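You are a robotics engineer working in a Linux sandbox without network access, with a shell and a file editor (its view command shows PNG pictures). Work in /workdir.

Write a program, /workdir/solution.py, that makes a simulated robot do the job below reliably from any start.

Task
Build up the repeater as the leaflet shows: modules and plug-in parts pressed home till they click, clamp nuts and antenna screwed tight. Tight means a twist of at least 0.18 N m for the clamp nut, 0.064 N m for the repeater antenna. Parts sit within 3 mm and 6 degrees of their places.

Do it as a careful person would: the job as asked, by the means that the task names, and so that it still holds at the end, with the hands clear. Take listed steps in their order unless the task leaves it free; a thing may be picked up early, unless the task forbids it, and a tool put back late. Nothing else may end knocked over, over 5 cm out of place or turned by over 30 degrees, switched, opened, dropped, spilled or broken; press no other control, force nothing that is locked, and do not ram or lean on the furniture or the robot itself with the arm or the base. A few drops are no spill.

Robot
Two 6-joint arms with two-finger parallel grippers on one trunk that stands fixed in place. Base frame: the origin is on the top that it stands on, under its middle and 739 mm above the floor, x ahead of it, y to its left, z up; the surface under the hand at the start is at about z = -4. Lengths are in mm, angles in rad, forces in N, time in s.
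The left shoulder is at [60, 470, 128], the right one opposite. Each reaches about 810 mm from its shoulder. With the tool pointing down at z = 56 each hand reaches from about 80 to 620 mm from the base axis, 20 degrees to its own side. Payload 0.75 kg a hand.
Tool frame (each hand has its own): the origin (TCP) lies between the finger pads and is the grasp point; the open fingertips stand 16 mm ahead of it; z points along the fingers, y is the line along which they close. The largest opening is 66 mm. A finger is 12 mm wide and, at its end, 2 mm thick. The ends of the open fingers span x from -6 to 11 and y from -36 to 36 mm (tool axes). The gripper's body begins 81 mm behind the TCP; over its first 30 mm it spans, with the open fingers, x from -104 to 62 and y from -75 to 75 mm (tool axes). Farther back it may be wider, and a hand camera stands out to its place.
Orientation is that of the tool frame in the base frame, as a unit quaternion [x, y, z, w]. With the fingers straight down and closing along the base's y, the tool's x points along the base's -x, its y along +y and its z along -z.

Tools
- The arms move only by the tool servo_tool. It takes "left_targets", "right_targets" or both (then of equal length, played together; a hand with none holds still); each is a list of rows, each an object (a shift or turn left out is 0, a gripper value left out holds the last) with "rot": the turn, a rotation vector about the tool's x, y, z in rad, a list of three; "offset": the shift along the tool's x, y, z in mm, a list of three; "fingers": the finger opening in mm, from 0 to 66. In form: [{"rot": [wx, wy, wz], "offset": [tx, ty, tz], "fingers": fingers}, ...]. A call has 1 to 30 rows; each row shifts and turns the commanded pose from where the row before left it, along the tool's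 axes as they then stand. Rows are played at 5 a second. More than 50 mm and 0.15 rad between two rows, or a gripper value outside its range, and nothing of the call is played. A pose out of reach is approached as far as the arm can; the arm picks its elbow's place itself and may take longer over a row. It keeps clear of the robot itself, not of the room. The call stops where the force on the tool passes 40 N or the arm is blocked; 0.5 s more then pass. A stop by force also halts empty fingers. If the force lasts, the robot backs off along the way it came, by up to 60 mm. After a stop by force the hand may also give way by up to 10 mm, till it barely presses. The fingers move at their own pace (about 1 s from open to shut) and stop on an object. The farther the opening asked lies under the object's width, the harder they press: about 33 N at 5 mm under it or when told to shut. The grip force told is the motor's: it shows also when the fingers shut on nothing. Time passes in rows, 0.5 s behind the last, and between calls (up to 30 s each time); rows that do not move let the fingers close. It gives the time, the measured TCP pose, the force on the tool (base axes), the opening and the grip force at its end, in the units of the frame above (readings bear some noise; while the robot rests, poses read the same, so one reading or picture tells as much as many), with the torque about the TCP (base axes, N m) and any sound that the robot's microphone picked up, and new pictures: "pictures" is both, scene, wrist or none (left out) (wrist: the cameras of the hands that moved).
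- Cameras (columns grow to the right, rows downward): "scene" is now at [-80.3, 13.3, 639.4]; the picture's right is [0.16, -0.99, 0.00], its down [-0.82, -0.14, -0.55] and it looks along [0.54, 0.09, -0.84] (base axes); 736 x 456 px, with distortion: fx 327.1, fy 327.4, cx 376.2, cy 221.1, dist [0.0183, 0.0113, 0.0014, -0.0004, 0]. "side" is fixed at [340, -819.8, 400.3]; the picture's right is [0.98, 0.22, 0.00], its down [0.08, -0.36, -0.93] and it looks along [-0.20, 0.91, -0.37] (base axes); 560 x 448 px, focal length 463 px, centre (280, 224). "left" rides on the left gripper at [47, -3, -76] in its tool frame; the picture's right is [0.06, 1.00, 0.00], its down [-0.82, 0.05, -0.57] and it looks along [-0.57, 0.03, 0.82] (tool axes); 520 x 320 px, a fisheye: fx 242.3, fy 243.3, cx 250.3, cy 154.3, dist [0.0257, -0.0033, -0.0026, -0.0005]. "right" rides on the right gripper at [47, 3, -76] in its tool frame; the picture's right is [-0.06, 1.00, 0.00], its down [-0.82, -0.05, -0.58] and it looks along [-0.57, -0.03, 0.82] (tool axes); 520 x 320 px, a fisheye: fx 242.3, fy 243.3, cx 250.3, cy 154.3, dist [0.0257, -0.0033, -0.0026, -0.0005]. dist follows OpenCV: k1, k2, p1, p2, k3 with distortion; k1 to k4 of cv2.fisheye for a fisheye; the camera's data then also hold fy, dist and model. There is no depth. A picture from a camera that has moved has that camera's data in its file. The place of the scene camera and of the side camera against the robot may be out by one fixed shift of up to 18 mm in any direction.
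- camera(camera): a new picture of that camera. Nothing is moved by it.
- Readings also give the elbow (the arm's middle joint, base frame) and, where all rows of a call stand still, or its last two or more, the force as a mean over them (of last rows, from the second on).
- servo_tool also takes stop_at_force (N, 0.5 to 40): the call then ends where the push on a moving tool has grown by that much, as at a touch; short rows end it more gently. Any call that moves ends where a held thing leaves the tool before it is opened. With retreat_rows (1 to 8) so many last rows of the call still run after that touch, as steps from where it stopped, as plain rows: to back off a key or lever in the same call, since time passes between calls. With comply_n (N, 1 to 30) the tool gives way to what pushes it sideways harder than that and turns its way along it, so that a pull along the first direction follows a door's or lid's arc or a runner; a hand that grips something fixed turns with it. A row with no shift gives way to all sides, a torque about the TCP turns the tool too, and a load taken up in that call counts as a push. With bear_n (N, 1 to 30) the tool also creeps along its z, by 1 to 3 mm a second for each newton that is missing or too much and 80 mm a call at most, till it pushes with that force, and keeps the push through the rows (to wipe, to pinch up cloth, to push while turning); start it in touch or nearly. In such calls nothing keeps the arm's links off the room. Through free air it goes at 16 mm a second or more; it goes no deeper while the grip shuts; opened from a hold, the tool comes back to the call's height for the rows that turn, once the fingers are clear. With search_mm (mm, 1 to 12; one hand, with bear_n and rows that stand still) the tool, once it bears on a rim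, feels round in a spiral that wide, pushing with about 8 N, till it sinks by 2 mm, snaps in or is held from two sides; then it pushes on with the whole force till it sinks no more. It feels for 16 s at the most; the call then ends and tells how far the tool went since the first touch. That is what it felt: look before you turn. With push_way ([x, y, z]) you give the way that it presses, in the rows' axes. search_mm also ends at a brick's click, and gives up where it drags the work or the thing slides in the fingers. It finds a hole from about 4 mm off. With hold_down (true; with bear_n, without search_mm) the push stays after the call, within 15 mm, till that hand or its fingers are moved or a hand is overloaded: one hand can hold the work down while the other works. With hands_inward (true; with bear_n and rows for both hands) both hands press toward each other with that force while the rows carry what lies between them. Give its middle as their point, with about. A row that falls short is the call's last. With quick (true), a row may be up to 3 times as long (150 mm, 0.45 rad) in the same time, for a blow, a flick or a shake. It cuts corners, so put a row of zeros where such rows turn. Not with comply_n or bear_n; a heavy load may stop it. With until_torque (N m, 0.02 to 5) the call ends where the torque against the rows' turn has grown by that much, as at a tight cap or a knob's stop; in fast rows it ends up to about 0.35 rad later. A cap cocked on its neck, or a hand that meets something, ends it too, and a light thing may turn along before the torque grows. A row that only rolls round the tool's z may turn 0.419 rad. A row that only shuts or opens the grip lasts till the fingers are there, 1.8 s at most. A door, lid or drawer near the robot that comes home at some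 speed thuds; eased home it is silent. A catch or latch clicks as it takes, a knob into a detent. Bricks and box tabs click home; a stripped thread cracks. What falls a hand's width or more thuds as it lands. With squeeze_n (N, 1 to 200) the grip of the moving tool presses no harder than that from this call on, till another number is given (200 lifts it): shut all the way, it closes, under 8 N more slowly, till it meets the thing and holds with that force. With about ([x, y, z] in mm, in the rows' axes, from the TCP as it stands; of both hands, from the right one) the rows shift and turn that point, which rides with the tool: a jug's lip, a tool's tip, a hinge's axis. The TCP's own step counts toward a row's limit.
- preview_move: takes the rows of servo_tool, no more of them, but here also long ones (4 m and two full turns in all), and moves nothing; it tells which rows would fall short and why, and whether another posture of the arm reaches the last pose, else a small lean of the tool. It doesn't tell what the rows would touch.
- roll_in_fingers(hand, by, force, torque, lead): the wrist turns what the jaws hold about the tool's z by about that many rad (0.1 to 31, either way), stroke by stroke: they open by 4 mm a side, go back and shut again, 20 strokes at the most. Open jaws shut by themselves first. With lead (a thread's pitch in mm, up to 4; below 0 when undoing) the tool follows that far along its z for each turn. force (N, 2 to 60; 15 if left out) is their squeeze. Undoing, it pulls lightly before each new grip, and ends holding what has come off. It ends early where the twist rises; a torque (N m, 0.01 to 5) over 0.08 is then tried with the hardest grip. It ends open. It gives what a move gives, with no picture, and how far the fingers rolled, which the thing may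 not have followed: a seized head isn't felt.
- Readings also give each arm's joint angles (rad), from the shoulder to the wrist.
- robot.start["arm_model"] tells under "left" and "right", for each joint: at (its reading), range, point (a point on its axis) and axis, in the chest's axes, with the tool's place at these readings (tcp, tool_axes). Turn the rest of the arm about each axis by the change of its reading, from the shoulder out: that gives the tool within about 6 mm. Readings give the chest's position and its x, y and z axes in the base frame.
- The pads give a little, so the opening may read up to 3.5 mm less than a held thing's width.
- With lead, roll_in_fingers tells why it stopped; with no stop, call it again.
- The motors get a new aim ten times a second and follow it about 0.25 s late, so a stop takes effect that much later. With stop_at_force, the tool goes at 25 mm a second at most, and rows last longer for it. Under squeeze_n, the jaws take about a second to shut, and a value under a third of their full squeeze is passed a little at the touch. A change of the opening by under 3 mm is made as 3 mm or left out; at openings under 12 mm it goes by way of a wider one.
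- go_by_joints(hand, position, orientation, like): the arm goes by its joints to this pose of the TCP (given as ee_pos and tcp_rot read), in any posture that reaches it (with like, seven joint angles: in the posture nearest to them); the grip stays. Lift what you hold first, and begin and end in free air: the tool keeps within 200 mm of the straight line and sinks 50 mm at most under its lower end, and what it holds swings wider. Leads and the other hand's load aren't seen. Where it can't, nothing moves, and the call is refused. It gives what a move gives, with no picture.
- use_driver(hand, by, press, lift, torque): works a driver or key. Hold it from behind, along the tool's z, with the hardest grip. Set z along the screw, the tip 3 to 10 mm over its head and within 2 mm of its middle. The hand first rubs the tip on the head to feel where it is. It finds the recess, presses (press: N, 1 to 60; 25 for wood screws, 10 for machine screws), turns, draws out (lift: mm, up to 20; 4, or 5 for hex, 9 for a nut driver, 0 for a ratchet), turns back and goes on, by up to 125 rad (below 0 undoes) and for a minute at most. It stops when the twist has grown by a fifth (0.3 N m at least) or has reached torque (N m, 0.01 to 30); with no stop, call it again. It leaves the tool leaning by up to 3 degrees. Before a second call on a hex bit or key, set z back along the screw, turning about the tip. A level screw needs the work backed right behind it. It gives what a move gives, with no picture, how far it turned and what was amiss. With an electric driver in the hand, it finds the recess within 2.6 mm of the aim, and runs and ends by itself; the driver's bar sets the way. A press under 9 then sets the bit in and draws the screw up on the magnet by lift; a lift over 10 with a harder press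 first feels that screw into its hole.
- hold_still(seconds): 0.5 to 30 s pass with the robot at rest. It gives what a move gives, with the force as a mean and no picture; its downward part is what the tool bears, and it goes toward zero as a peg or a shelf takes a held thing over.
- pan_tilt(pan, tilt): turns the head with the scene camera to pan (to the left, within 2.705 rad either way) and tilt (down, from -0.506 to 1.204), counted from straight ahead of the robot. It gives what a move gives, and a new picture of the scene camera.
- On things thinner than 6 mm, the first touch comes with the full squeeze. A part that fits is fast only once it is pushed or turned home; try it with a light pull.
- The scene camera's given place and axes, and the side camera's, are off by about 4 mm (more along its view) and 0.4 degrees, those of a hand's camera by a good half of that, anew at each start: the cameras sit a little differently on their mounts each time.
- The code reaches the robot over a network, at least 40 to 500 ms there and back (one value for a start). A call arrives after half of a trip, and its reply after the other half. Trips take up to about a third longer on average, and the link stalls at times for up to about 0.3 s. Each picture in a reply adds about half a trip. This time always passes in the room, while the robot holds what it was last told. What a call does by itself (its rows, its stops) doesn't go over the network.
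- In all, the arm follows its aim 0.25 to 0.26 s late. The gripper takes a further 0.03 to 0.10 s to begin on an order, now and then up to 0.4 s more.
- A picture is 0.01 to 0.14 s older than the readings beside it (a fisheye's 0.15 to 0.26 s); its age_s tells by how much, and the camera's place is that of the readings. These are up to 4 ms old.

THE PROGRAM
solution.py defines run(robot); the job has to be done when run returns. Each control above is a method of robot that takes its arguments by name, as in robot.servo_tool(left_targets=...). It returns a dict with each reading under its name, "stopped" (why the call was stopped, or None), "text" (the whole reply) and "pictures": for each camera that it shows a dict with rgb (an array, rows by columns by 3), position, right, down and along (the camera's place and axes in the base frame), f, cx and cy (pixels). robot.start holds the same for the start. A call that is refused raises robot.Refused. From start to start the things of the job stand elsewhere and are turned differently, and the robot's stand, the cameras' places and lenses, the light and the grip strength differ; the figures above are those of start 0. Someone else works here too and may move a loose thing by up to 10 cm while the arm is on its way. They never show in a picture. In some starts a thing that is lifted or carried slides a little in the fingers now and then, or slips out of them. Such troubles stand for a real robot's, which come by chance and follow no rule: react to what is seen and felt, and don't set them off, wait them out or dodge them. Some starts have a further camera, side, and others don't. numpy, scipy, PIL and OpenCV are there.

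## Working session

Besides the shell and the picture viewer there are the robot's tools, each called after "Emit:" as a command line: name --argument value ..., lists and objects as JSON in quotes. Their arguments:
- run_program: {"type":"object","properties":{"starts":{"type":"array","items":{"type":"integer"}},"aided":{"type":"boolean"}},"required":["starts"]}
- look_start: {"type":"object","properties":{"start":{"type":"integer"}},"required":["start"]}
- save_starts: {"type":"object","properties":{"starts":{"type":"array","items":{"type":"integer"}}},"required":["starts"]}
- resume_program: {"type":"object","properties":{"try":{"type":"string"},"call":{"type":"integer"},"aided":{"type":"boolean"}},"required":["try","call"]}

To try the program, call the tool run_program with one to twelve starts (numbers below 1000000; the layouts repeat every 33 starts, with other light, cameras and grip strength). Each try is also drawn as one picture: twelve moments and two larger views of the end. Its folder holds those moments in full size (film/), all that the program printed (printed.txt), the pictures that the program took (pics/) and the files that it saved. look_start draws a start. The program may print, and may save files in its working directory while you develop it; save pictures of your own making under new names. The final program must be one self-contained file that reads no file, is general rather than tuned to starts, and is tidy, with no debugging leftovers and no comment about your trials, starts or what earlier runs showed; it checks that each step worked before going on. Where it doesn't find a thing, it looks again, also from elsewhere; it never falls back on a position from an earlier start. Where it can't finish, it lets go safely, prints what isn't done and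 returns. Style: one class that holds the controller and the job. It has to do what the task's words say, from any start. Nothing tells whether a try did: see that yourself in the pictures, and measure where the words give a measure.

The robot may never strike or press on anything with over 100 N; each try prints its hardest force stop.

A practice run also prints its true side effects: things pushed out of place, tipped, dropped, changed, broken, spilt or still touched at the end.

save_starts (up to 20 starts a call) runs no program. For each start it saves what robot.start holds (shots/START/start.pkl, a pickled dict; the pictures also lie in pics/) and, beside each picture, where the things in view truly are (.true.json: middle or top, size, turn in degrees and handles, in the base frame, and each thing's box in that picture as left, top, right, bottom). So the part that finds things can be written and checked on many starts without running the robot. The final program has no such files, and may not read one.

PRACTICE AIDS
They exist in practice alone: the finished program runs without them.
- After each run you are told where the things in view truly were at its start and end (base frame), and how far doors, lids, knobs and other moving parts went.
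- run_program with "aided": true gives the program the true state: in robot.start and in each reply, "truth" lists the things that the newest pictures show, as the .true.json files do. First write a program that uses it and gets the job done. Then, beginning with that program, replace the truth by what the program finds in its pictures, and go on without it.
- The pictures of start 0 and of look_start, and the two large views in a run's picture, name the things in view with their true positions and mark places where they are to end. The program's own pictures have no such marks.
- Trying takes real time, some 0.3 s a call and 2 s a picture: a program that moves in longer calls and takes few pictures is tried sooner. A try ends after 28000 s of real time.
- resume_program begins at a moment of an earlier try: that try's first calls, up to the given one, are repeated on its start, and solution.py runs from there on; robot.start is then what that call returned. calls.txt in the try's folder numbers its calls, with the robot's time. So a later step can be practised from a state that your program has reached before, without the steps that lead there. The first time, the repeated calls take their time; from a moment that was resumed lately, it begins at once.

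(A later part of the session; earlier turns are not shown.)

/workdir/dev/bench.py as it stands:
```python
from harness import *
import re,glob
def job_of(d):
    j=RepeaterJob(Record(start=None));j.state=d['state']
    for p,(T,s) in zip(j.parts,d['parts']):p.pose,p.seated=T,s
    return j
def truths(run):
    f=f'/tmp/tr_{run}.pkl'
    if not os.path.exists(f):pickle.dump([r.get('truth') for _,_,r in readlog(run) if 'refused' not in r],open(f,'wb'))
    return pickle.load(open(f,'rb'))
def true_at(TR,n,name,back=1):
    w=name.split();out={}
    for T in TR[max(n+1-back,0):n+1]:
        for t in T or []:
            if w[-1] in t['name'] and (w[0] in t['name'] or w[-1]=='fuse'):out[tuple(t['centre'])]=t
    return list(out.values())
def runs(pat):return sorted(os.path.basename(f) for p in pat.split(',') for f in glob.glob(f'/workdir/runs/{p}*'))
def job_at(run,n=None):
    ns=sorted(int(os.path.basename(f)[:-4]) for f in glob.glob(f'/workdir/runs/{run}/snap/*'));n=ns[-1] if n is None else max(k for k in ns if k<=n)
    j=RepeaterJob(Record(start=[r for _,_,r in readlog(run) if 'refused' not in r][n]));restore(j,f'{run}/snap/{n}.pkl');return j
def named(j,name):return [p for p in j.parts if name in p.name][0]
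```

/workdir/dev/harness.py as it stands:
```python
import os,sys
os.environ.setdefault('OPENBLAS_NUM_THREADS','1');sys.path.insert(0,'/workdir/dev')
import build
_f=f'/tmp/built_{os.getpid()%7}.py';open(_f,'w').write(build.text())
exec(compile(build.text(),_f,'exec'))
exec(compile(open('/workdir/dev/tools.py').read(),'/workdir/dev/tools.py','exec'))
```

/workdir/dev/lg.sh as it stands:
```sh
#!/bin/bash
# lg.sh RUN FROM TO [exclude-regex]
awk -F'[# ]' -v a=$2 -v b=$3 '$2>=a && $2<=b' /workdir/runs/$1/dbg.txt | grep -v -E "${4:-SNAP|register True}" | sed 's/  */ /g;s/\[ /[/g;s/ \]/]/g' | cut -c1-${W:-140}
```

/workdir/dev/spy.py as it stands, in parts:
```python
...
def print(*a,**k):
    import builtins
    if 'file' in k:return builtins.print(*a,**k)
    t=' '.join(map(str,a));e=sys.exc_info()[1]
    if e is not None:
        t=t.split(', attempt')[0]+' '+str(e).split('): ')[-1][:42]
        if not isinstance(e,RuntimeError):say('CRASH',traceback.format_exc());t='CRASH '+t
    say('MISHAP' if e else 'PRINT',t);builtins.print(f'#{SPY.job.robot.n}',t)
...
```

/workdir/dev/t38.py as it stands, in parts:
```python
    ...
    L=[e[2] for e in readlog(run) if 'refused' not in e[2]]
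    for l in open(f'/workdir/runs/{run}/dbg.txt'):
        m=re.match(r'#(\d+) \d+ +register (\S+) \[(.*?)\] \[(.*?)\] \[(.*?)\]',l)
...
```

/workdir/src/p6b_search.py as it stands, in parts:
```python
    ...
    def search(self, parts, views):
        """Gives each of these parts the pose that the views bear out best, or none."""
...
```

Emit:
resume_program --try "022_start202" --call 307

```text
start 202: the program ran to its end; ended at 935 s after 15 calls; force stops 0; side effects: none; picture: runs/026_start202/film.png
truly, at the start (base frame, mm): clamp bar middle [225.0, 92.0, 14.0], turned -92.0 degrees; power module middle [269.0, 552.0, 13.0], turned 141.0 degrees; receiver module middle [93.0, 270.0, 13.0], turned 145.0 degrees; control module middle [420.0, 265.0, 13.0], turned 95.0 degrees; transmitter module middle [437.0, 389.0, 13.0], turned -152.0 degrees; orange link plug middle [574.0, -272.0, 3.0], turned -179.0 degrees; white link plug middle [169.0, -47.0, 3.0], turned 93.0 degrees; black link plug middle [328.0, -90.0, 3.0], turned 163.0 degrees; purple channel crystal middle [489.0, -19.0, 2.0], turned 43.0 degrees; teal channel crystal middle [569.0, -191.0, 2.0], turned -88.0 degrees; pink channel crystal middle [194.0, -126.0, 2.0], turned 107.0 degrees; brown channel crystal middle [190.0, -276.0, 2.0], turned -47.0 degrees; blade fuse middle [141.0, 85.0, 1.0], turned -114.0 degrees; blade fuse middle [167.0, -188.0, 1.0], turned -31.0 degrees; plan key middle [331.0, -323.0, 28.0], turned -86.0 degrees; squelch knob middle [570.0, -339.0, 6.0], turned 73.0 degrees
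truly, at the end (base frame, mm): clamp bar middle [418.0, 75.0, 74.0], turned 94.0 degrees; power module middle [367.0, 149.0, 39.0], turned -86.0 degrees; receiver module middle [371.0, 97.0, 39.0], turned -86.0 degrees; control module middle [375.0, 45.0, 44.0], turned -86.0 degrees; transmitter module middle [378.0, -7.0, 39.0], turned -86.0 degrees; orange link plug middle [574.0, -272.0, 3.0], turned -179.0 degrees; white link plug middle [169.0, -47.0, 3.0], turned 93.0 degrees; black link plug middle [328.0, -90.0, 3.0], turned 163.0 degrees; purple channel crystal middle [489.0, -19.0, 2.0], turned 43.0 degrees; teal channel crystal middle [569.0, -191.0, 2.0], turned -88.0 degrees; pink channel crystal middle [194.0, -126.0, 2.0], turned 107.0 degrees; brown channel crystal middle [190.0, -276.0, 2.0], turned -47.0 degrees; blade fuse middle [141.0, 85.0, 1.0], turned -114.0 degrees; blade fuse middle [167.0, -188.0, 1.0], turned -31.0 degrees; plan key middle [331.0, -323.0, 28.0], turned -86.0 degrees; squelch knob middle [570.0, -339.0, 6.0], turned 73.0 degrees
#1 here 0.93 [0.865, 0.841, 0.5, -0.002, 1.705, -2.656] [-19.  13. -24.  -3.   4.  -3.] [10.5 -5.8  0. ]
#3 q3 0.94 [0.868, 0.704, 0.725, -0.003, 1.594, -2.651] [-1.  4. -7. -1.  5. -1.] [ 0.9 -0.4 -0.1]
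#4 q3 0.94 [0.869, 0.74, 0.657, -0.0, 1.63, -2.652] [-3.  2. -2.  2.  3. -1.] [ 1.  -1.  -0.7]
#5 q3 0.94 [0.872, 0.768, 0.605, 0.0, 1.661, -2.65] [-9.  6. -9.  0.  3. -2.] [ 4.5 -2.7 -0.5]
#6 q3 0.94 [0.873, 0.783, 0.577, 0.001, 1.67, -2.649] [-12.   8. -15.  -1.   6.  -2.] [ 6.  -3.7 -0.4]
#7 q3 0.94 [0.872, 0.803, 0.541, 0.0, 1.689, -2.65] [-16.  11. -21.  -1.   6.  -1.] [ 8.5 -4.8 -0.1]
#8 q3 0.94 [0.872, 0.821, 0.509, 0.002, 1.702, -2.65] [-20.  14. -27.  -3.   7.  -2.] [10.8 -6.  -0.1]
#9 q1 0.94 [1.023, 0.835, 0.488, 0.0, 1.717, -2.653] [-15.   8.  -7.  -3.  -3.  -2.] [ 8.8 -3.4 -2.7]
#10 q1 0.88 [0.714, 0.839, 0.479, -0.001, 1.728, -2.651] [-24.  10. -19.  -6.  -3.  -1.] [12.1 -9.2  0.5]
#11 q1 0.93 [0.513, 0.847, 0.452, -0.0, 1.741, -2.652] [-39.   4. -10.   6.  -8.   3.] [ 12.5 -17.2   0.9]
#12 q2 0.95 [0.873, 0.745, 0.494, -0.0, 1.792, -2.651] [-20.   9. -18.  -4.   2.  -2.] [10.4 -6.1  0.5]
#13 q2 0.92 [0.87, 0.628, 0.487, -0.001, 1.913, -2.656] [-15.   4.  -7.  -6.  -3.   2.] [ 7.7 -4.5 -0. ]
#14 q5 0.93 [0.875, 0.848, 0.454, 0.0, 1.531, -2.652] [-25.  12. -24.  -7.   1.  -1.] [14.6 -8.6  0.8]
#15 q5 0.92 [0.87, 0.848, 0.48, -0.003, 1.913, -2.653] [-20.  15. -31.  -7.   7.  -0.] [11.1 -5.8  0.5]
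```

```bash
cd /workdir && W=130 dev/lg.sh 022_start223 790 936 'SNAP|register|grip|SLID|found' | cut -d' ' -f1,3- | head -75; grep -E "found (purple|teal)" runs/022_start223/dbg.txt | head -3
```

```text
#790 inspect teal crystal left 0.13 True [-27. 28. 78.] [-0. -1. -0.] [0.44]
#790 SEARCH teal crystal None 
#790 MISHAP teal crystal it is not seen
#790 GAVE UP teal crystal
#791 BEGIN purple crystal
#794 inspect purple crystal right 0.48 True [183. -18. 6.] [-0. -1. -0.] [0.62]
#795 inspect purple crystal right 0.38 True [177. -18. 5.] [-0. -1. -0.] [0.6, 0.19]
#798 SEARCH purple crystal [176. -16. 6.] .49* .48 .45 .44
#799 inspect purple crystal right 0.55 True [177. -17. 5.] [-0. -1. -0.] [0.62]
#800 inspect purple crystal right 0.56 True [177. -17. 6.] [-0. -1. 0.] [0.62, 0.63]
#801 inspect purple crystal right 0.40 True [177. -17. 6.] [-0. -1. 0.] [0.62, 0.62, 0.04]
#801 SEARCH purple crystal None 
#801 CALL survey
#815 SEARCH purple crystal None 
#815 MISHAP purple crystal it is not seen
#816 CALL survey
#829 SEARCH purple crystal [180. -18. 5.] .51* .30 .50 .34 .19 .26
#831 inspect purple crystal right 0.55 True [178. -12. 6.] [-0. -1. 0.] [0.62]
#832 inspect purple crystal right 0.39 True [178. -18. 5.] [-0. -1. -0.] [0.61, 0.22]
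#832 SEARCH purple crystal None .19 .33
#832 MISHAP purple crystal it is not seen
#833 CALL survey
#846 SEARCH purple crystal [185. -19. 5.] .63* .18 .44 .41 .13 .12
#848 inspect purple crystal right 0.57 True [178. -19. 5.] [0. -1. -0.] [0.65]
#849 inspect purple crystal right 0.59 True [178. -19. 5.] [0. -1. -0.] [0.65, 0.65]
#849 NOPLAN purple crystal
#849 CALL plan_drag
#849 MISHAP purple crystal the fingers can't get at it
#851 inspect purple crystal right 0.59 True [178. -19. 4.] [0. -1. -0.] [0.67]
#852 inspect purple crystal right 0.59 True [178. -19. 4.] [0. -1. -0.] [0.69, 0.62]
#852 NOPLAN purple crystal
#852 CALL plan_drag
#852 MISHAP purple crystal the fingers can't get at it
#854 inspect purple crystal right 0.51 True [184. -16. 6.] [-0. -1. 0.] [0.63]
#855 inspect purple crystal right 0.42 True [183. -17. 6.] [-0. -1. 0.] [0.64, 0.23]
#858 SEARCH purple crystal [180. -9. 10.] .47 .46 .47 .60*
#859 inspect purple crystal right 0.54 True [176. -17. 5.] [0. -1. -0.] [0.61]
#860 inspect purple crystal right 0.49 True [177. -17. 6.] [0. -1. 0.] [0.61, 0.51]
#861 inspect purple crystal right 0.78 True [174. -8. 17.] [0.8 0.1 0.5] [0.82, 0.72, 0.73]
#861 NOPLAN purple crystal
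#861 CALL plan_drag
#861 way right [-86.4 25.2 0.] [-0. 0. -1.]
#863 drag [0.5 -0.7 0.1] [1.5 1.2 3.5]
#864 drag [0.5 -1. -2.5] [-3.9 -5.2 3.7]
#865 drag [0.5 -1.4 -7.9] [4.6 8.8 -2.7]
#866 drag [0.6 1.1 -0.1] [0.8 1.5 -5.2]
#867 inspect purple crystal right 0.07 True [173. -82. 6.] [0. -1. 0.] [0.26]
#870 SEARCH purple crystal [175. -41. 16.] .07 .02 .82*
#871 inspect purple crystal right 0.82 False [173. -36. 10.] [1. 0. -0.] [0.82]
#872 inspect purple crystal right 0.82 True [172. -36. 10.] [1. 0. 0.] [0.77, 0.84]
#872 NOPLAN purple crystal
#872 CALL plan_drag
#872 way right [29.9 2. 0.] [-0. 0. -1.]
#874 drag [-0.3 0.3 -0.1] [1. 1.2 3.9]
#875 drag [-0.5 -0.1 -0.6] [-1.9 -3.4 5.3]
#876 drag [-5.3 1.5 -0.5] [-6.8 -7.1 4.6]
#877 drag [0.4 0.4 -0.7] [0.6 3.7 -5.2]
#878 inspect purple crystal right 0.81 False [167. -11. 11.] [1. -0. 0.] [0.81]
#879 inspect purple crystal right 0.82 True [166. -11. 10.] [1. -0. -0.] [0.78, 0.84]
#879 NOPLAN purple crystal
#879 CALL plan_drag
#879 way right [29.9 2. 0.] [-0. 0. -1.]
#881 drag [-0.2 0.2 0.3] [0.5 1.2 3.]
#882 drag [-0.9 0.2 -0.6] [-3.7 -4.7 5.1]
#883 drag [-5.6 2.5 -0.6] [-7.7 -7.7 5.1]
#884 drag [0.1 -0.4 0.4] [1.6 1.9 -4.4]
#885 inspect purple crystal right 0.77 False [160. 14. 11.] [1. -0. -0.] [0.77]
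#886 inspect purple crystal right 0.81 True [160. 14. 11.] [1. -0. 0.] [0.77, 0.82]
#886 NOPLAN purple crystal
#886 CALL plan_drag
#886 way right [29.9 2. 0.] [-0. 0. -1.]
#888 drag [0.4 -0.2 -0.3] [0.5 0.3 3.7]
#889 drag [0.1 -0.3 -0.8] [1.8 1.7 9.1]
#890 drag [-6.4 0.5 -0.8] [-15.3 -15.9 7.8]
#891 drag [0.2 0.3 1.7] [1.8 1.6 -4.4]
#20 78  found teal crystal [137. -17.   6.] .38 .40*
#20 78  found purple crystal [167. -16.   5.] .81*
#690 1677  found teal crystal None 
```

```bash
cd /workdir && W=130 dev/lg.sh 022_start223 892 937 'SNAP|register|grip|SLID|found|CALL|NOPLAN' | cut -d' ' -f1,3- | grep -v "drag \[-\?0\.[0-9] -\?0" ; cd dev; python cr.py 6 150 70+ 022_start223:purple:794:801 022_start223:purple:861:861 022_start223:purple:924:940
```

```text
#892 inspect purple crystal right 0.82 False [154. 37. 11.] [1. -0. 0.] [0.82]
#893 inspect purple crystal right 0.80 True [154. 37. 11.] [1. -0. 0.] [0.84, 0.76]
#893 way right [28.8 -8.4 0.] [-0. 0. -1.]
#893 MISHAP purple crystal no free way for the arm
#895 inspect purple crystal right 0.80 False [154. 37. 11.] [1. -0. 0.] [0.8]
#896 inspect purple crystal right 0.82 True [154. 37. 11.] [1. -0. 0.] [0.8, 0.82]
#896 way right [28.8 -8.4 0.] [-0. 0. -1.]
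#900 drag [-4.4 2.3 -0.9] [-9. -7.7 4.]
#903 inspect purple crystal right 0.74 False [158. 63. 11.] [1. -0. 0.] [0.74]
#904 inspect purple crystal right 0.85 True [157. 63. 10.] [1. -0. 0.] [0.75, 0.9]
#904 way right [24.2 -17.7 0.] [-0. 0. -1.]
#906 drag [1.5 -2.3 0.6] [1.8 0.2 2.7]
#907 drag [1.4 -2.7 -0.5] [5.6 4.8 12.]
#908 drag [-5.6 5.1 -0.6] [-9.6 -6.6 4.4]
#909 drag [1.3 -0.5 0.7] [5.5 4.7 -3.2]
#910 inspect purple crystal right 0.86 False [167. 82. 11.] [1. -0. -0.] [0.86]
#911 inspect purple crystal right 0.86 True [166. 82. 11.] [1. -0. 0.] [0.82, 0.86]
#911 way right [28.8 -8.4 0.] [-0. 0. -1.]
#915 drag [-4.9 5.1 -0.2] [-10.9 -8. 3.5]
#916 drag [1.1 0.1 1.1] [1.8 1.1 -5.7]
#917 inspect purple crystal right 0.79 False [168. 106. 10.] [1. -0. -0.] [0.79]
#918 inspect purple crystal right 0.80 True [168. 106. 10.] [1. -0. 0.] [0.78, 0.8]
#918 way right [-29.9 -2. 0.] [-0. 0. -1.]
#922 drag [4.5 -2.6 -0.3] [11. 8.7 3.9]
#924 inspect purple crystal right 0.56 True [178. 83. 5.] [-0. -1. -0.] [0.63]
#925 inspect purple crystal right 0.58 True [178. 82. 6.] [-0. -1. 0.] [0.67, 0.63]
#925 MISHAP purple crystal the fingers can't get at it
#927 inspect purple crystal right 0.59 True [178. 83. 6.] [-0. -1. -0.] [0.67]
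#928 inspect purple crystal right 0.66 True [176. 84. 6.] [0. -1. -0.] [0.7, 0.74]
#928 way right [66.7 -99.8 0.] [-0. 0. -1.]
#931 drag [1. 0.7 8.] [-3.6 -3.5 17.5]
#933 drag [-5.9 12.9 6.5] [-8.2 -1. 11.4]
#934 drag [1.3 -0.9 -0.3] [1.8 0.9 -5.4]
#935 inspect purple crystal right 0.08 True [259. 164. 6.] [0. -1. 0.] [0.26]
#937 SEARCH purple crystal [175. 84. 5.] .08 .08 .67* .50
14
```

View /workdir/v/a.png

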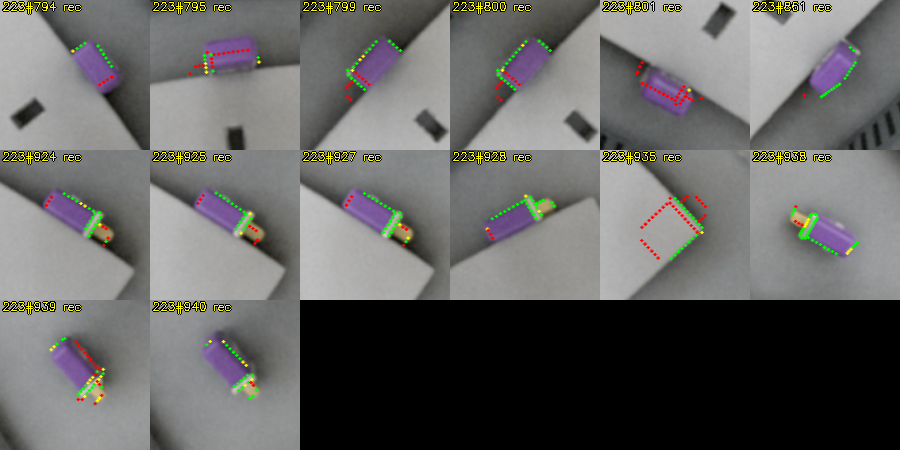

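```bash
cd /workdir/dev && cat > t39.py <<'EOF'
from bench import *
S={}
for run in runs(sys.argv[1]):
    cur=None
    for l in open(f'/workdir/runs/{run}/dbg.txt'):
        m=re.match(r'#(\d+) \d+ BEGIN (.*)',l)
        if m:cur=m[2];cur=cur if 'link' in cur else cur.split()[-1]
        m=re.match(r'#(\d+) \d+ +(pick|grip|SLID|check_seat) (\S+)/(\d+)',l)
        if m and not('223' in run and int(m[1])>580):S.setdefault(cur,{}).setdefault(m[2].replace('SLID','grip'),[]).append(float(m[3]))
for k,d in S.items():print(f'{k:12}',*[f'{t} {len(v)} {np.percentile(v,[0,5,20,50])}' for t,v in d.items()])
EOF
python t39.py 020_,022_; for a in "199 140 178" "199 395 465" ; do set -- $a; echo == $1; W=130 ./lg.sh 022_start$1 $2 $3 'SNAP|register|found|CALL|stroke 5.3|servo_tool: stopped' | cut -d' ' -f1,3-; done
```

```text
module       pick 139 [0.75 0.81 0.87 0.91] grip 421 [0.52 0.71 0.76 0.83] check_seat 67 [0.77 0.83 0.85 0.88]
bar          pick 17 [0.93 0.94 0.94 0.95] grip 77 [0.57 0.68 0.8  0.84] check_seat 16 [0.88 0.9  0.91 0.93]
nut          pick 49 [0.44 0.6  0.7  0.88] grip 159 [0.44 0.61 0.7  0.8 ] check_seat 64 [0.71 0.75 0.81 0.88]
orange link  pick 33 [0.33 0.44 0.83 0.86] grip 95 [0.6  0.69 0.74 0.79] check_seat 16 [0.8  0.8  0.81 0.84]
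white link   pick 25 [0.66 0.73 0.8  0.85] grip 85 [0.61 0.66 0.72 0.76] check_seat 16 [0.88 0.88 0.89 0.89]
black link   pick 25 [0.74 0.74 0.79 0.84] grip 82 [0.59 0.65 0.69 0.76] check_seat 16 [0.77 0.78 0.8  0.81]
fuse         pick 59 [0.54 0.68 0.73 0.87] grip 202 [0.48 0.72 0.8  0.86] check_seat 32 [0.94 0.95 0.96 0.96]
crystal      pick 101 [0.   0.65 0.78 0.86] grip 356 [0.46 0.6  0.7  0.77] check_seat 60 [0.75 0.81 0.86 0.89]
knob         pick 20 [0.64 0.74 0.83 0.9 ] grip 168 [0.47 0.55 0.63 0.7 ] check_seat 14 [0.39 0.46 0.51 0.59]
key          pick 17 [0.78 0.79 0.91 0.95] grip 71 [0.63 0.66 0.72 0.75] check_seat 16 [0.47 0.79 0.91 0.94]
antenna      pick 19 [0.64 0.77 0.79 0.87] grip 113 [0.33 0.63 0.66 0.71] check_seat 31 [0.18 0.75 0.8  0.85]
== 199
#141 fingers 37 -> 36.7 off [-0.1 -0.1 -0.2] moved [0.2 0.1 0.] 0.1
#142 check_seat 0.86/143 [0. 0.8 11.5 0.3 -0.1 -0.2]
#145 press left 6 [0.4 0. 11.1] [-2.6 1.9 6.8]
#146 press left 8 [0.7 -0.1 10.2] [1.2 -1.3 10.2]
#147 press left 13 [1.2 0.1 8.8] [-2.5 2.5 13.9]
#148 servo_tool: None | heard: snap
#148 press left 18 [-0.1 0.1 1.4] [0.9 -0.7 15.5]
#149 DONE control module
#149 BEGIN transmitter module
#150 inspect transmitter module left 0.99 False [-285. -85. 17.] [1. 0. -0.] [0.99]
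#151 inspect transmitter module left 0.98 False [-286. -85. 16.] [-1. 0. -0.] [0.99, 0.96]
#153 inspect transmitter module left 0.96 True [-285. -84. 16.] [1. 0. -0.] [0.98, 0.92, 0.96]
#153 PLAN transmitter module left w60 c7.5 g0.6 -60>30 [-320. 140. 60.]
#155 pick 0.83/128 [-1.2 -1.2 -0.2 -0.6 0.1 0.]
#157 settle [5.1 7.7 0.8] [6.1 14.5 6.4]
#159 servo_tool: None | left hand out of reach, approached as far as the arm can: row 1 (row 1: the arm would meet the robot's
#160 MISHAP transmitter module out of reach
#162 fingers 66 -> 65.0 off [0.2 0.1 -0.] moved [0. 0. 0.] 0.1
#165 inspect transmitter module left 0.99 False [-284. -81. 16.] [-1. -0. -0.] [0.99]
#166 inspect transmitter module left 0.98 False [-285. -81. 16.] [1. 0. -0.] [0.99, 0.97]
#168 inspect transmitter module left 0.98 True [-284. -81. 15.] [1. 0. -0.] [0.99, 0.97, 0.96]
#168 PLAN transmitter module left w60 c7.3 g1.2 -50>40 [-280. 60. 60.]
#170 pick 0.79/173 [-1. -0.9 0.7 0.1 -0.1 0.3]
#172 settle [3.9 6.5 0.] [7.3 10.5 6.8]
#176 servo_tool: None | left hand out of reach, approached as far as the arm can: row 1 (row 1: the arm would meet the robot's
#177 MISHAP transmitter module out of reach
== 199
#413 stroke 1.0 0.19 True 0.92 [-0.6 -2.4 -0.5] [0.1 -0.6 2.2] -0.08 24.4 28.7
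#418 stroke 0.6 0.00 False 0.57 [-0.2 -0.9 -1.2] [1.5 -2.5 -0.6] 0.28 24.9 28.8
#423 stroke 0.6 0.00 False 0.56 [0.3 0.1 -1.6] [6.1 -6.9 0.4] 0.27 24.9 28.7
#428 stroke 0.6 0.00 False 0.56 [0.2 0.1 -1.8] [3.1 -3.9 -0.4] 0.29 24.9 29.1
#429 check_seat 0.71/46 [0.5 -0.6 4.3 -7.9 -3.6 -171.9]
#429 MISHAP right clamp nut it is tight before it is down
#431 inspect right clamp nut left 0.95 False [115. 46. 92.] [0.1 0. 1.] [0.95]
#446 stroke 1.0 0.19 True 0.44 [-1.3 -5.5 -1.7] [0.7 -2.4 -0.4] -0.12 24.4 29.3
#451 stroke 0.6 0.00 False 0.56 [-1.1 -3.9 -2.] [5.8 -9.6 -0.2] 0.3 24.6 29.3
#456 stroke 0.6 0.00 False 0.56 [0.4 -0.3 -2.9] [1.5 -2.8 0.] 0.27 24.9 28.8
#461 stroke 0.6 0.00 False 0.57 [0.4 0.2 -2.8] [9.5 -9.6 1.2] 0.23 24.9 29.2
#462 check_seat 0.74/45 [0.9 -0.2 5. -7.1 -1.2 -171.9]
#462 MISHAP right clamp nut it is tight before it is down
#464 inspect right clamp nut left 0.92 False [115. 47. 93.] [0.1 0. 1.] [0.92]
```

```bash
cd /workdir/dev && W=130 ./lg.sh 022_start199 372 412 'SNAP|register|found|CALL|servo_tool: stopped' | cut -d' ' -f1,3-; echo ...; W=130 ./lg.sh 022_start199 465 500 'SNAP|register|found|CALL|servo_tool: stopped' | cut -d' ' -f1,3-; echo; for r in ../runs/0{17,20,22}_*; do grep -B1 -E "DONE (.*nut|antenna)" $r/dbg.txt | grep check_seat | sed 's/.*\[//; s/\]//' | awk -v r=${r##*start} 'BEGIN{printf "%s: ",r}{printf "z%.1f t%.0f | ",$3,sqrt($4*$4+$5*$5)}END{print ""}'; done; python cr.py 6 150 60 "022_start199:right clamp:385:500:rec,check_seat"
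```

```text
#376 stroke 5.3 0.11 False 5.29 [-0.7 -0. 0.1] [-0.4 -0.1 -0.2] 0.02 24.4 28.8
#381 stroke 5.3 0.11 False 5.29 [-0. -0.1 0.6] [-0.1 -2.4 0.3] 0.01 24.1 29.1
#386 stroke 5.3 0.11 False 5.29 [0.1 -0.3 1.2] [0.5 -2.5 0.1] 0.03 24.1 29.2
#391 stroke 5.3 0.11 False 5.29 [-0.8 -0.3 1.9] [-2.4 -0.3 -0.1] 0.02 24.1 29.3
#396 stroke 5.3 0.11 False 5.29 [0.1 -0.3 1.7] [0.6 -1.9 -0.1] 0.05 24.1 28.7
#401 stroke 5.3 0.11 False 5.27 [-0.7 -0.1 2.1] [1.4 -2.9 0.9] 0.14 24.1 28.8
#407 stroke 5.3 0.11 True 0.17 [-1.3 -1. 3.1] [2.4 -1.5 3.] -0.07 24.1 28.4
...
#473 stroke 5.3 0.11 True 0.04 [0.6 -7.3 1.4] [9.5 -11.8 -0.7] 0.05 21.3 29.0
#479 stroke 1.0 0.19 True 0.47 [-1.1 -5.1 -3.4] [4.5 -4.9 2.5] -0.1 24.1 29.2
#484 stroke 0.6 0.00 False 0.56 [1. 0.4 -4.6] [9.5 -9.5 0.4] 0.27 24.9 28.8
#489 stroke 0.6 0.00 False 0.56 [1.4 2.1 -4.2] [4.6 -5.1 0.5] 0.26 24.9 28.9
#494 stroke 0.6 0.00 False 0.57 [1.5 2.2 -4.1] [2.9 -2.8 -0.2] 0.3 24.9 28.2
#495 check_seat 0.77/45 [0.9 -0.4 3.9 -2.7 -1.4 -172.1]
#495 DONE right clamp nut
#495 BEGIN orange link
#500 inspect orange link right 0.00 True [234. -259. 6.] [-0. -1. -0.] [0.0]

100: 
101: 
102: z0.1 t1 | z1.0 t0 | z0.7 t1 | 
107: z0.7 t1 | z0.2 t0 | 
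108: z-0.2 t1 | z1.4 t0 | z1.5 t0 | 
99: 
100: 
136: z1.1 t1 | z2.6 t0 | 
137: z1.9 t6 | z2.3 t2 | z2.3 t0 | 
139: z1.1 t6 | z0.9 t1 | z2.9 t0 | 
140: z2.2 t2 | z-0.1 t1 | 
142: z1.9 t2 | z1.4 t1 | z1.3 t1 | 
157: z0.6 t2 | z1.2 t0 | z2.2 t1 | 
160: z1.6 t3 | z0.6 t2 | z2.5 t1 | 
199: z1.4 t3 | z3.9 t3 | z-0.3 t1 | 
201: z0.3 t3 | z1.6 t1 | z2.3 t0 | 
202: z1.1 t3 | z1.9 t0 | 
204: z-0.0 t2 | z1.5 t1 | z2.5 t0 | 
207: z1.1 t4 | z1.3 t1 | z2.2 t2 | 
208: z0.3 t1 | z1.9 t1 | z2.1 t0 | 
209: z0.9 t3 | z2.2 t1 | z0.7 t1 | 
210: z2.2 t2 | z1.9 t1 | z1.8 t1 | 
223: z0.4 t2 | z2.1 t1 | 
5
```

View /workdir/v/a.png

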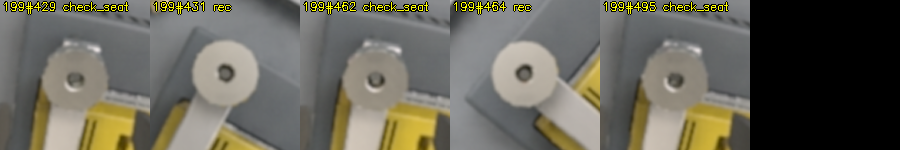

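```bash
cd /workdir/dev && cat > turns.py <<'EOF'
import re,glob,sys
for f in sorted(g for p in sys.argv[1:] for g in glob.glob(f'/workdir/runs/{p}*/dbg.txt')):
    out=[];a=0;z=''
    for l in open(f):
        m=re.search(r'stroke (\S+) \S+ \S+ (\S+)',l)
        if m and m[1]!='0.6':a+=float(m[2])
        m=re.search(r'check_seat \S+ \[(.*)\]',l)
        if m:z=m[1].split()[2]
        if re.search('(DONE|MISHAP|GAVE UP) (.*nut|antenna)',l) and a:out.append(f'{l.split()[3][0]}{"" if "DONE" in l else "!"} {a:.0f} z{z}');a=0
    print(f.split('/')[3],' | '.join(out))
EOF
python turns.py 020 022; W=130 ./lg.sh 022_start199 350 372 'SNAP|register|found|CALL' | cut -d' ' -f1,3-; ls ../runs/022_start199/film | tail -4
```

```text
020_start100 
020_start136 l 42 z1.1 | a 19 z2.6
020_start137 l 42 z1.9 | r 39 z2.3 | a 19 z2.3
020_start139 l 42 z1.1 | r 39 z0.9 | a 19 z2.9
020_start140 l 43 z2.2 | a 19 z-0.1
020_start142 l 42 z1.9 | r 38 z1.4 | a 19 z1.3
020_start157 l 42 z0.6 | r 38 z1.2 | a 19 z2.2
020_start160 l 43 z1.6 | r 42 z0.6 | a 19 z2.5
022_start199 l 42 z1.4 | r! 38 z4.3 | r! 0 z5. | r 1 z3.9 | a 19 z-0.3
022_start201 l 41 z0.3 | r 39 z1.6 | a 19 z2.3
022_start202 l 42 z1.1 | a 19 z1.9
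022_start204 l 42 z-0. | r 38 z1.5 | a 19 z2.5
022_start207 l 41 z1.1 | r 38 z1.3 | a 19 z2.2
022_start208 l 42 z0.3 | r 38 z1.9 | a 20 z2.1
022_start209 l 42 z0.9 | r 39 z2.2 | a 19 z0.7
022_start210 l 42 z2.2 | r 38 z1.9 | a 19 z1.8
022_start223 l 42 z0.4 | r 39 z2.1
#350 grip 0.95/47 [0.3 -0.5 -0.5 -0.1 -0.3 0.]
#351 SLID 0.81/47 [0.1 -0.2 -0.8 0.3 0.2 0.]
#352 SLID 0.75/47 [-0. 0.2 -0.1 0.2 -0. 0.]
#355 grip 0.81/47 [0. -0. -0.1 0.6 0.2 0.]
#355 miss [-0.1 -0.3 5.9 0.5 0.3 -0.2] [-0.7 0.2 5.5] IN aim [0. 0.] lag [0. -0.2 1.7]
#358 fingers 30 -> 29.7 off [-0. -0.1 0.] moved [0.1 0.3 0.1] 0.0
#359 check_seat 0.75/37 [-0.2 -0.9 5.9 -1.3 1.4 0.]
#371 stroke 5.3 0.11 False 5.29 [-0.6 -0.3 -0.1] [-0.7 0.8 0.4] -0.03 24.6 28.7
08_1303s.png
09_1789s.png
10_2206s.png
11_2713s.png
```

```bash
cd /workdir/dev && cat touch.py | head -20; python touch.py 022_start199 157 159 172 176; grep -E "^#(159|176) " ../runs/022_start199/dbg.txt | cut -c60-250; W=130 ./lg.sh 022_start199 178 215 'SNAP|register|found|CALL|inspect|grip' | cut -d' ' -f1,3-
```

```text
# touch.py RUN n.. : what is near the hand, and the force's line
from bench import *
run=sys.argv[1];L=[x for x in readlog(run) if 'refused' not in x[2]]
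for n in map(int,sys.argv[2:]):
    j=job_at(run,n);j.reading=r=L[n][2];h='left' if 'left_targets' in L[n][1] else 'right';q=j.joints(h);up,fo,T=arm_frames(h,q)
    names=['table','tray','room','kit','chassis','leaflet','stand']+['base']*4+['pad']*len(j.pads)+[o.name for o in j.parts if o.pose is not None and o is not j.held];bodies=j.bodies()
    F=np.array(r[h+'_contact_force']);M=np.array(r[h+'_wrist_torque'])*1e3
    print(n,h,q,'at',place(inverse(j.bench()),T[:3,3]).round(),'F',F,'tool F',(F@T[:3,:3]).round(),'line',(np.cross(F,M)/(F@F)@T[:3,:3]).round(),end=' ')
    for tag,b in(('fing',balls_at(T,finger_balls(j.opening(h)))),('hand',balls_at(T,HAND_BALLS)),('fore',balls_at(fo,FOREARM_BALLS))):
        c=[clearance(b,[x]) for x in bodies];print(tag,[(names[k],round(float(c[k]),1)) for k in np.argsort(c)[:3] if c[k]<20],end=' ')
    print()
157 left [ 1.04  0.29  2.43 -0.6   1.38  2.88] at [-339.  -82.   29.] F [ 6.6 12.6  5.4] tool F [  1.   9. -13.] line [-18. -55. -39.] fing [('transmitter module', -4.7), ('table', 12.5), ('base', 19.2)] hand [('table', 10.7)] fore [] 
159 left [ 1.02  0.27  2.43 -0.6   1.39  2.89] at [-337.  -81.   32.] F [12.3 16.1 -7.5] tool F [14. 14. -8.] line [  0. -20. -34.] fing [('transmitter module', -5.4), ('table', 15.4), ('base', 18.9)] hand [('table', 14.7)] fore [] 
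172 left [ 0.94  0.15  2.47 -0.58  1.28  2.77] at [-335.  -77.   30.] F [7.5 9.9 5.5] tool F [  2.   9. -10.] line [-17. -49. -44.] fing [('transmitter module', -3.6), ('table', 13.1)] hand [] fore [] 
176 left [ 0.93  0.11  2.47 -0.57  1.31  2.76] at [-331.  -76.   40.] F [12.4  9.5  0.5] tool F [ 5. 13. -6.] line [ -9. -21. -52.] fing [('transmitter module', -4.1), ('base', 19.4), ('base', 19.4)] hand [] fore [] 
oached as far as the arm can: row 1 (row 1: the arm would meet the robot's body; short by 7.0 mm and 0.035 rad)
oached as far as the arm can: row 1 (row 1: the arm would meet the robot's body; short by 5.0 mm and 0.017 rad)
#179 fingers 66 -> 65.0 off [0.4 -0. -0.] moved [0.1 0.1 0.] 0.0
#187 PLAN transmitter module left w60 c6.9 g1.2 40>-50 [-360. 60. 60.]
#188 pick 0.86/98 [0.7 0.8 0.6 0.3 -0.3 0.3]
#190 settle [1.4 4.2 0.1] [2.3 7.8 5.9]
#195 fingers 0 -> 59.6 off [1.8 1.8 1.7] moved [-1.6 -1.5 -0.9] 29.0
#196 SLID 0.92/81 [-2.2 1.1 -0. 0.3 -0.2 2.1]
#201 fingers 66 -> 66.1 off [-0.2 -0.3 0.1] moved [-0.2 -1. 0.7] 0.0
#202 PLAN transmitter module left w32 c0.6 g0.0 50>-40 seat
#205 pick 0.92/165 [-3.6 1.3 3.4 0.5 1.1 -0.2]
#208 fingers 0 -> 31.9 off [0.3 0.1 0.4] moved [0.2 0.1 -0.] 28.5
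#211 SLID 0.54/144 [0.2 2. -4.4 0.8 -0.4 -0.2]
#212 SLID 0.79/157 [-0.1 1.2 3.3 3.2 0.1 0.1]
#215 miss [0.1 0.9 18.8 -0. -0.3 -0.2] [0.3 -1.9 1.4] IN aim [0. 0.] lag [-0.1 0.8 -0.3]
```

```bash
cd /workdir/dev && W=135 ./lg.sh 022_start199 790 905 'SNAP|register|found|CALL|inspect|grip|SLID|host|fingers' | cut -d' ' -f1,3-
```

```text
#790 check_seat 0.89/34 [-0.3 0.3 2.4 2.5 0.9 0.3]
#790 DONE pink crystal
#790 BEGIN squelch knob
#793 PLAN squelch knob right w20 c1.8 g0.3 37>38 seat
#794 pick 0.76/29 [0.8 -0.8 -0.8 -0.3 -0.1 -0.4]
#803 miss [-2.3 4.3 5.5 0.1 2. -0.5] [-4.3 -8.8 8.2] out aim [0. 0.] lag [-0.3 2.6 4.] [-1.4 4. 10.]
#808 miss [0.4 2.2 7.1 -0. -0.6 -0.2] [0. -1.7 7.4] out aim [0. 0.] lag [0.4 3.7 1.6] [0.9 2.1 10.]
#813 miss [0.3 1.6 9.2 0.3 0.9 -0.3] [-2.7 -4.7 5.9] out aim [0. 0.] lag [-0. 3.5 2.6] [0.4 1.6 10.]
#818 miss [-1.9 0.4 4.3 0.3 1.4 -0.2] [-6.9 -12.4 4.9] out aim [-0.8 0.] lag [-0.5 2.9 4.4] [-0.8 0.1 10.]
#823 miss [4.1 -0.8 5.4 -0. -0.4 -0.4] [-7.6 -18.3 3.1] out aim [1.2 -0.5] lag [1.9 2.5 1.2] [4.9 -1. 10.]
#828 miss [0.2 1.6 6.5 0. 0.7 -0.4] [3.2 3.9 10.] out aim [1.2 -0.5] lag [0.6 3.8 1.1] [0.9 1.4 10.]
#833 miss [3.1 -0.8 9.5 -0.1 -1.2 0.] [6.4 9.5 12.] out aim [1.2 -0.5] lag [0.2 3.1 2.3] [3.2 -0.8 10.]
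#838 miss [-5.6 2.5 8.9 0.6 1.3 -0.5] [5.1 10. 13.5] out aim [-2. 0.8] lag [0. 4.8 5.1] [-5.4 2.4 10.]
#843 miss [2.1 1.8 9. 0.2 0.4 0.2] [3.1 6.5 13.] out aim [0.8 -0.8] lag [-0.6 4.1 4.9] [2.3 1.8 10.]
#848 miss [-2.7 2.4 8.5 0.4 0.3 -0.3] [5.5 9.7 13.8] out aim [-2.2 0.5] lag [-0.4 4.2 4.7] [-2.4 2.3 10.]
#853 miss [-1.6 1.4 4.9 0.8 2.8 0.2] [3.9 6.2 10.3] out aim [1. -0.8] lag [-0.5 3.9 4.2] [-0.5 1.1 10.]
#858 miss [3.8 1.2 8.7 -0.6 -1.8 -0.6] [1.3 2.3 9.8] out aim [1. -0.8] lag [0.1 4.9 1.1] [4. 1.1 10.]
#863 miss [-1.2 0.2 6. -0.6 -1.5 0.] [5.7 10. 11.8] out aim [-2.2 0.] lag [0.3 3. -1.3] [-0.4 0. 10.]
#868 miss [0.3 1.5 11.9 0. 0.8 -0.1] [-4. -6.4 8.3] out aim [1.8 -0.2] lag [-1.2 4.2 7.1] [-0.1 1.7 10.]
#870 MISHAP squelch knob it does not go in
#881 PLAN squelch knob left w20 c0.0 g0.0 -0>0 seat
#883 pick 0.92/28 [0.5 -0.3 -0.6 0.5 -0.1 -0.6]
#893 miss [0.2 -0.4 7.6 -0. 0.1 -0.2] [-0.7 1.4 18.1] out aim [0. 0.] lag [0.1 -1.3 4.6] [0.2 -1.6 10.]
#898 miss [-1. 0.3 7.3 0.3 -0.4 -0.1] [-0.9 0.3 16.8] out aim [0. 0.5] lag [-0.8 -0.9 3.4] [-1. -0.9 10.]
#903 miss [-0.5 1.4 3.2 0.1 0. 0.2] [2.8 -2.4 4.1] out aim [0. 0.8] lag [-1. -0. -2.4] [-0.5 -1.7 10.]
```

```bash
cd /workdir/dev && W=135 ./lg.sh 022_start199 790 935 'SNAP|register|found|CALL|inspect|host|fingers|miss' | cut -d' ' -f1,3- | grep -E "grip|SLID" | awk '{printf "%s %s %s %s %s %s | ",$1,$2,$3,$4,$5,$6}'; echo; W=135 ./lg.sh 022_start199 904 935 'SNAP|register|found|CALL|inspect|grip|SLID|host|fingers' | cut -d' ' -f1,3-; python cr.py 6 150 45+ "022_start199:knob:798:823:grip" "022_start199:knob:886:903:grip"
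```

```text
#798 grip 0.72/28 [0.2 0.1 0.6 | #799 SLID 0.55/29 [-1.7 0.5 1.4 | #800 SLID 0.56/28 [1.9 -0.6 0. | #803 grip 0.52/28 [-1.8 0.4 -3.1 | #808 grip 0.54/28 [-2. 0.4 -1.6 | #813 grip 0.47/28 [-1.5 0.6 0.7 | #818 grip 0.52/28 [-1.9 0.3 -3.5 | #823 grip 0.55/28 [-1.3 0. -3.4 | #828 grip 0.49/28 [-1.7 0.7 -2. | #833 grip 0.54/29 [0.6 -0.1 0.8 | #838 grip 0.49/29 [-2.1 0.4 0.5 | #843 grip 0.56/29 [0. -0.1 0.4 | #848 SLID 0.55/29 [0. -0.1 0.1 | #853 grip 0.55/28 [-2. 0.5 -3.6 | #858 grip 0.54/29 [0. 0.1 -0.1 | #863 SLID 0.71/29 [0.7 -0.1 3.3 | #868 SLID 0.62/29 [0.1 -0. 0.5 | #872 grip 0.75/30 [0.6 0.1 0.2 | #887 grip 0.78/34 [-0.1 0.6 -0.1 | #889 grip 0.72/34 [-0.2 0.2 0.6 | #890 grip 0.72/34 [-0.2 0.8 -0.1 | #893 SLID 0.59/34 [-0.2 1.4 -0.6 | #898 SLID 0.61/34 [-0.2 -0.1 -0. | #903 grip 0.60/34 [-0. -0.1 1.1 | #908 grip 0.69/34 [-0.1 -0.2 0.9 | #913 SLID 0.70/34 [-0.2 0.4 -0.5 | #918 grip 0.72/33 [0.1 -0.1 0.2 | #923 grip 0.69/34 [-0.1 -0.1 0.4 | #928 SLID 0.64/34 [-0. 0.1 -0.1 | 
#908 miss [-0.8 -0.2 8.2 -0.1 -0.1 0.] [-2.6 3.1 20.5] out aim [0. 1.] lag [-1.4 -1.5 4.9] [-0.8 -1. 10.]
#913 miss [0.6 2.4 6.2 1.3 -1. 0.3] [0.5 0. 16.4] out aim [0.2 1.] lag [-0.9 -0.2 3.4] [0.6 0.7 10.]
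#918 miss [-0.1 0.5 6.7 0.2 -0.4 0.2] [-1.1 1.1 13.6] out aim [-0.2 2.] lag [-1. -2.1 2.6] [-0.1 -1. 10.]
#923 miss [-0.6 2. 2.2 -0.5 -0.4 -0.] [0.6 -1.5 4.5] out aim [-0.2 2.] lag [-1.4 -1.4 -1.9] [-0.5 -1.3 10.]
#928 miss [-0.7 1.8 1.3 -1. 0. 0.1] [2.4 -2.4 5.5] IN aim [-0.8 1.5] lag [-1.2 -1.1 -2.6] [-0.7 1.5 2.]
#929 push left 13 [0.4 0.4 -1.5] [7.8 -6.2 13.]
#930 push left 15 [0.4 0.4 -1.4] [4.8 -3.6 12.8]
#931 servo_tool: None | heard: snap
#931 push left 20 [0.6 0.1 -2.2] [5. -4.1 16.7]
#934 check_seat 0.51/29 [2.4 3.7 0.6 -4. 0.8 0.1]
#934 DONE squelch knob
#934 BEGIN plan key
14
```

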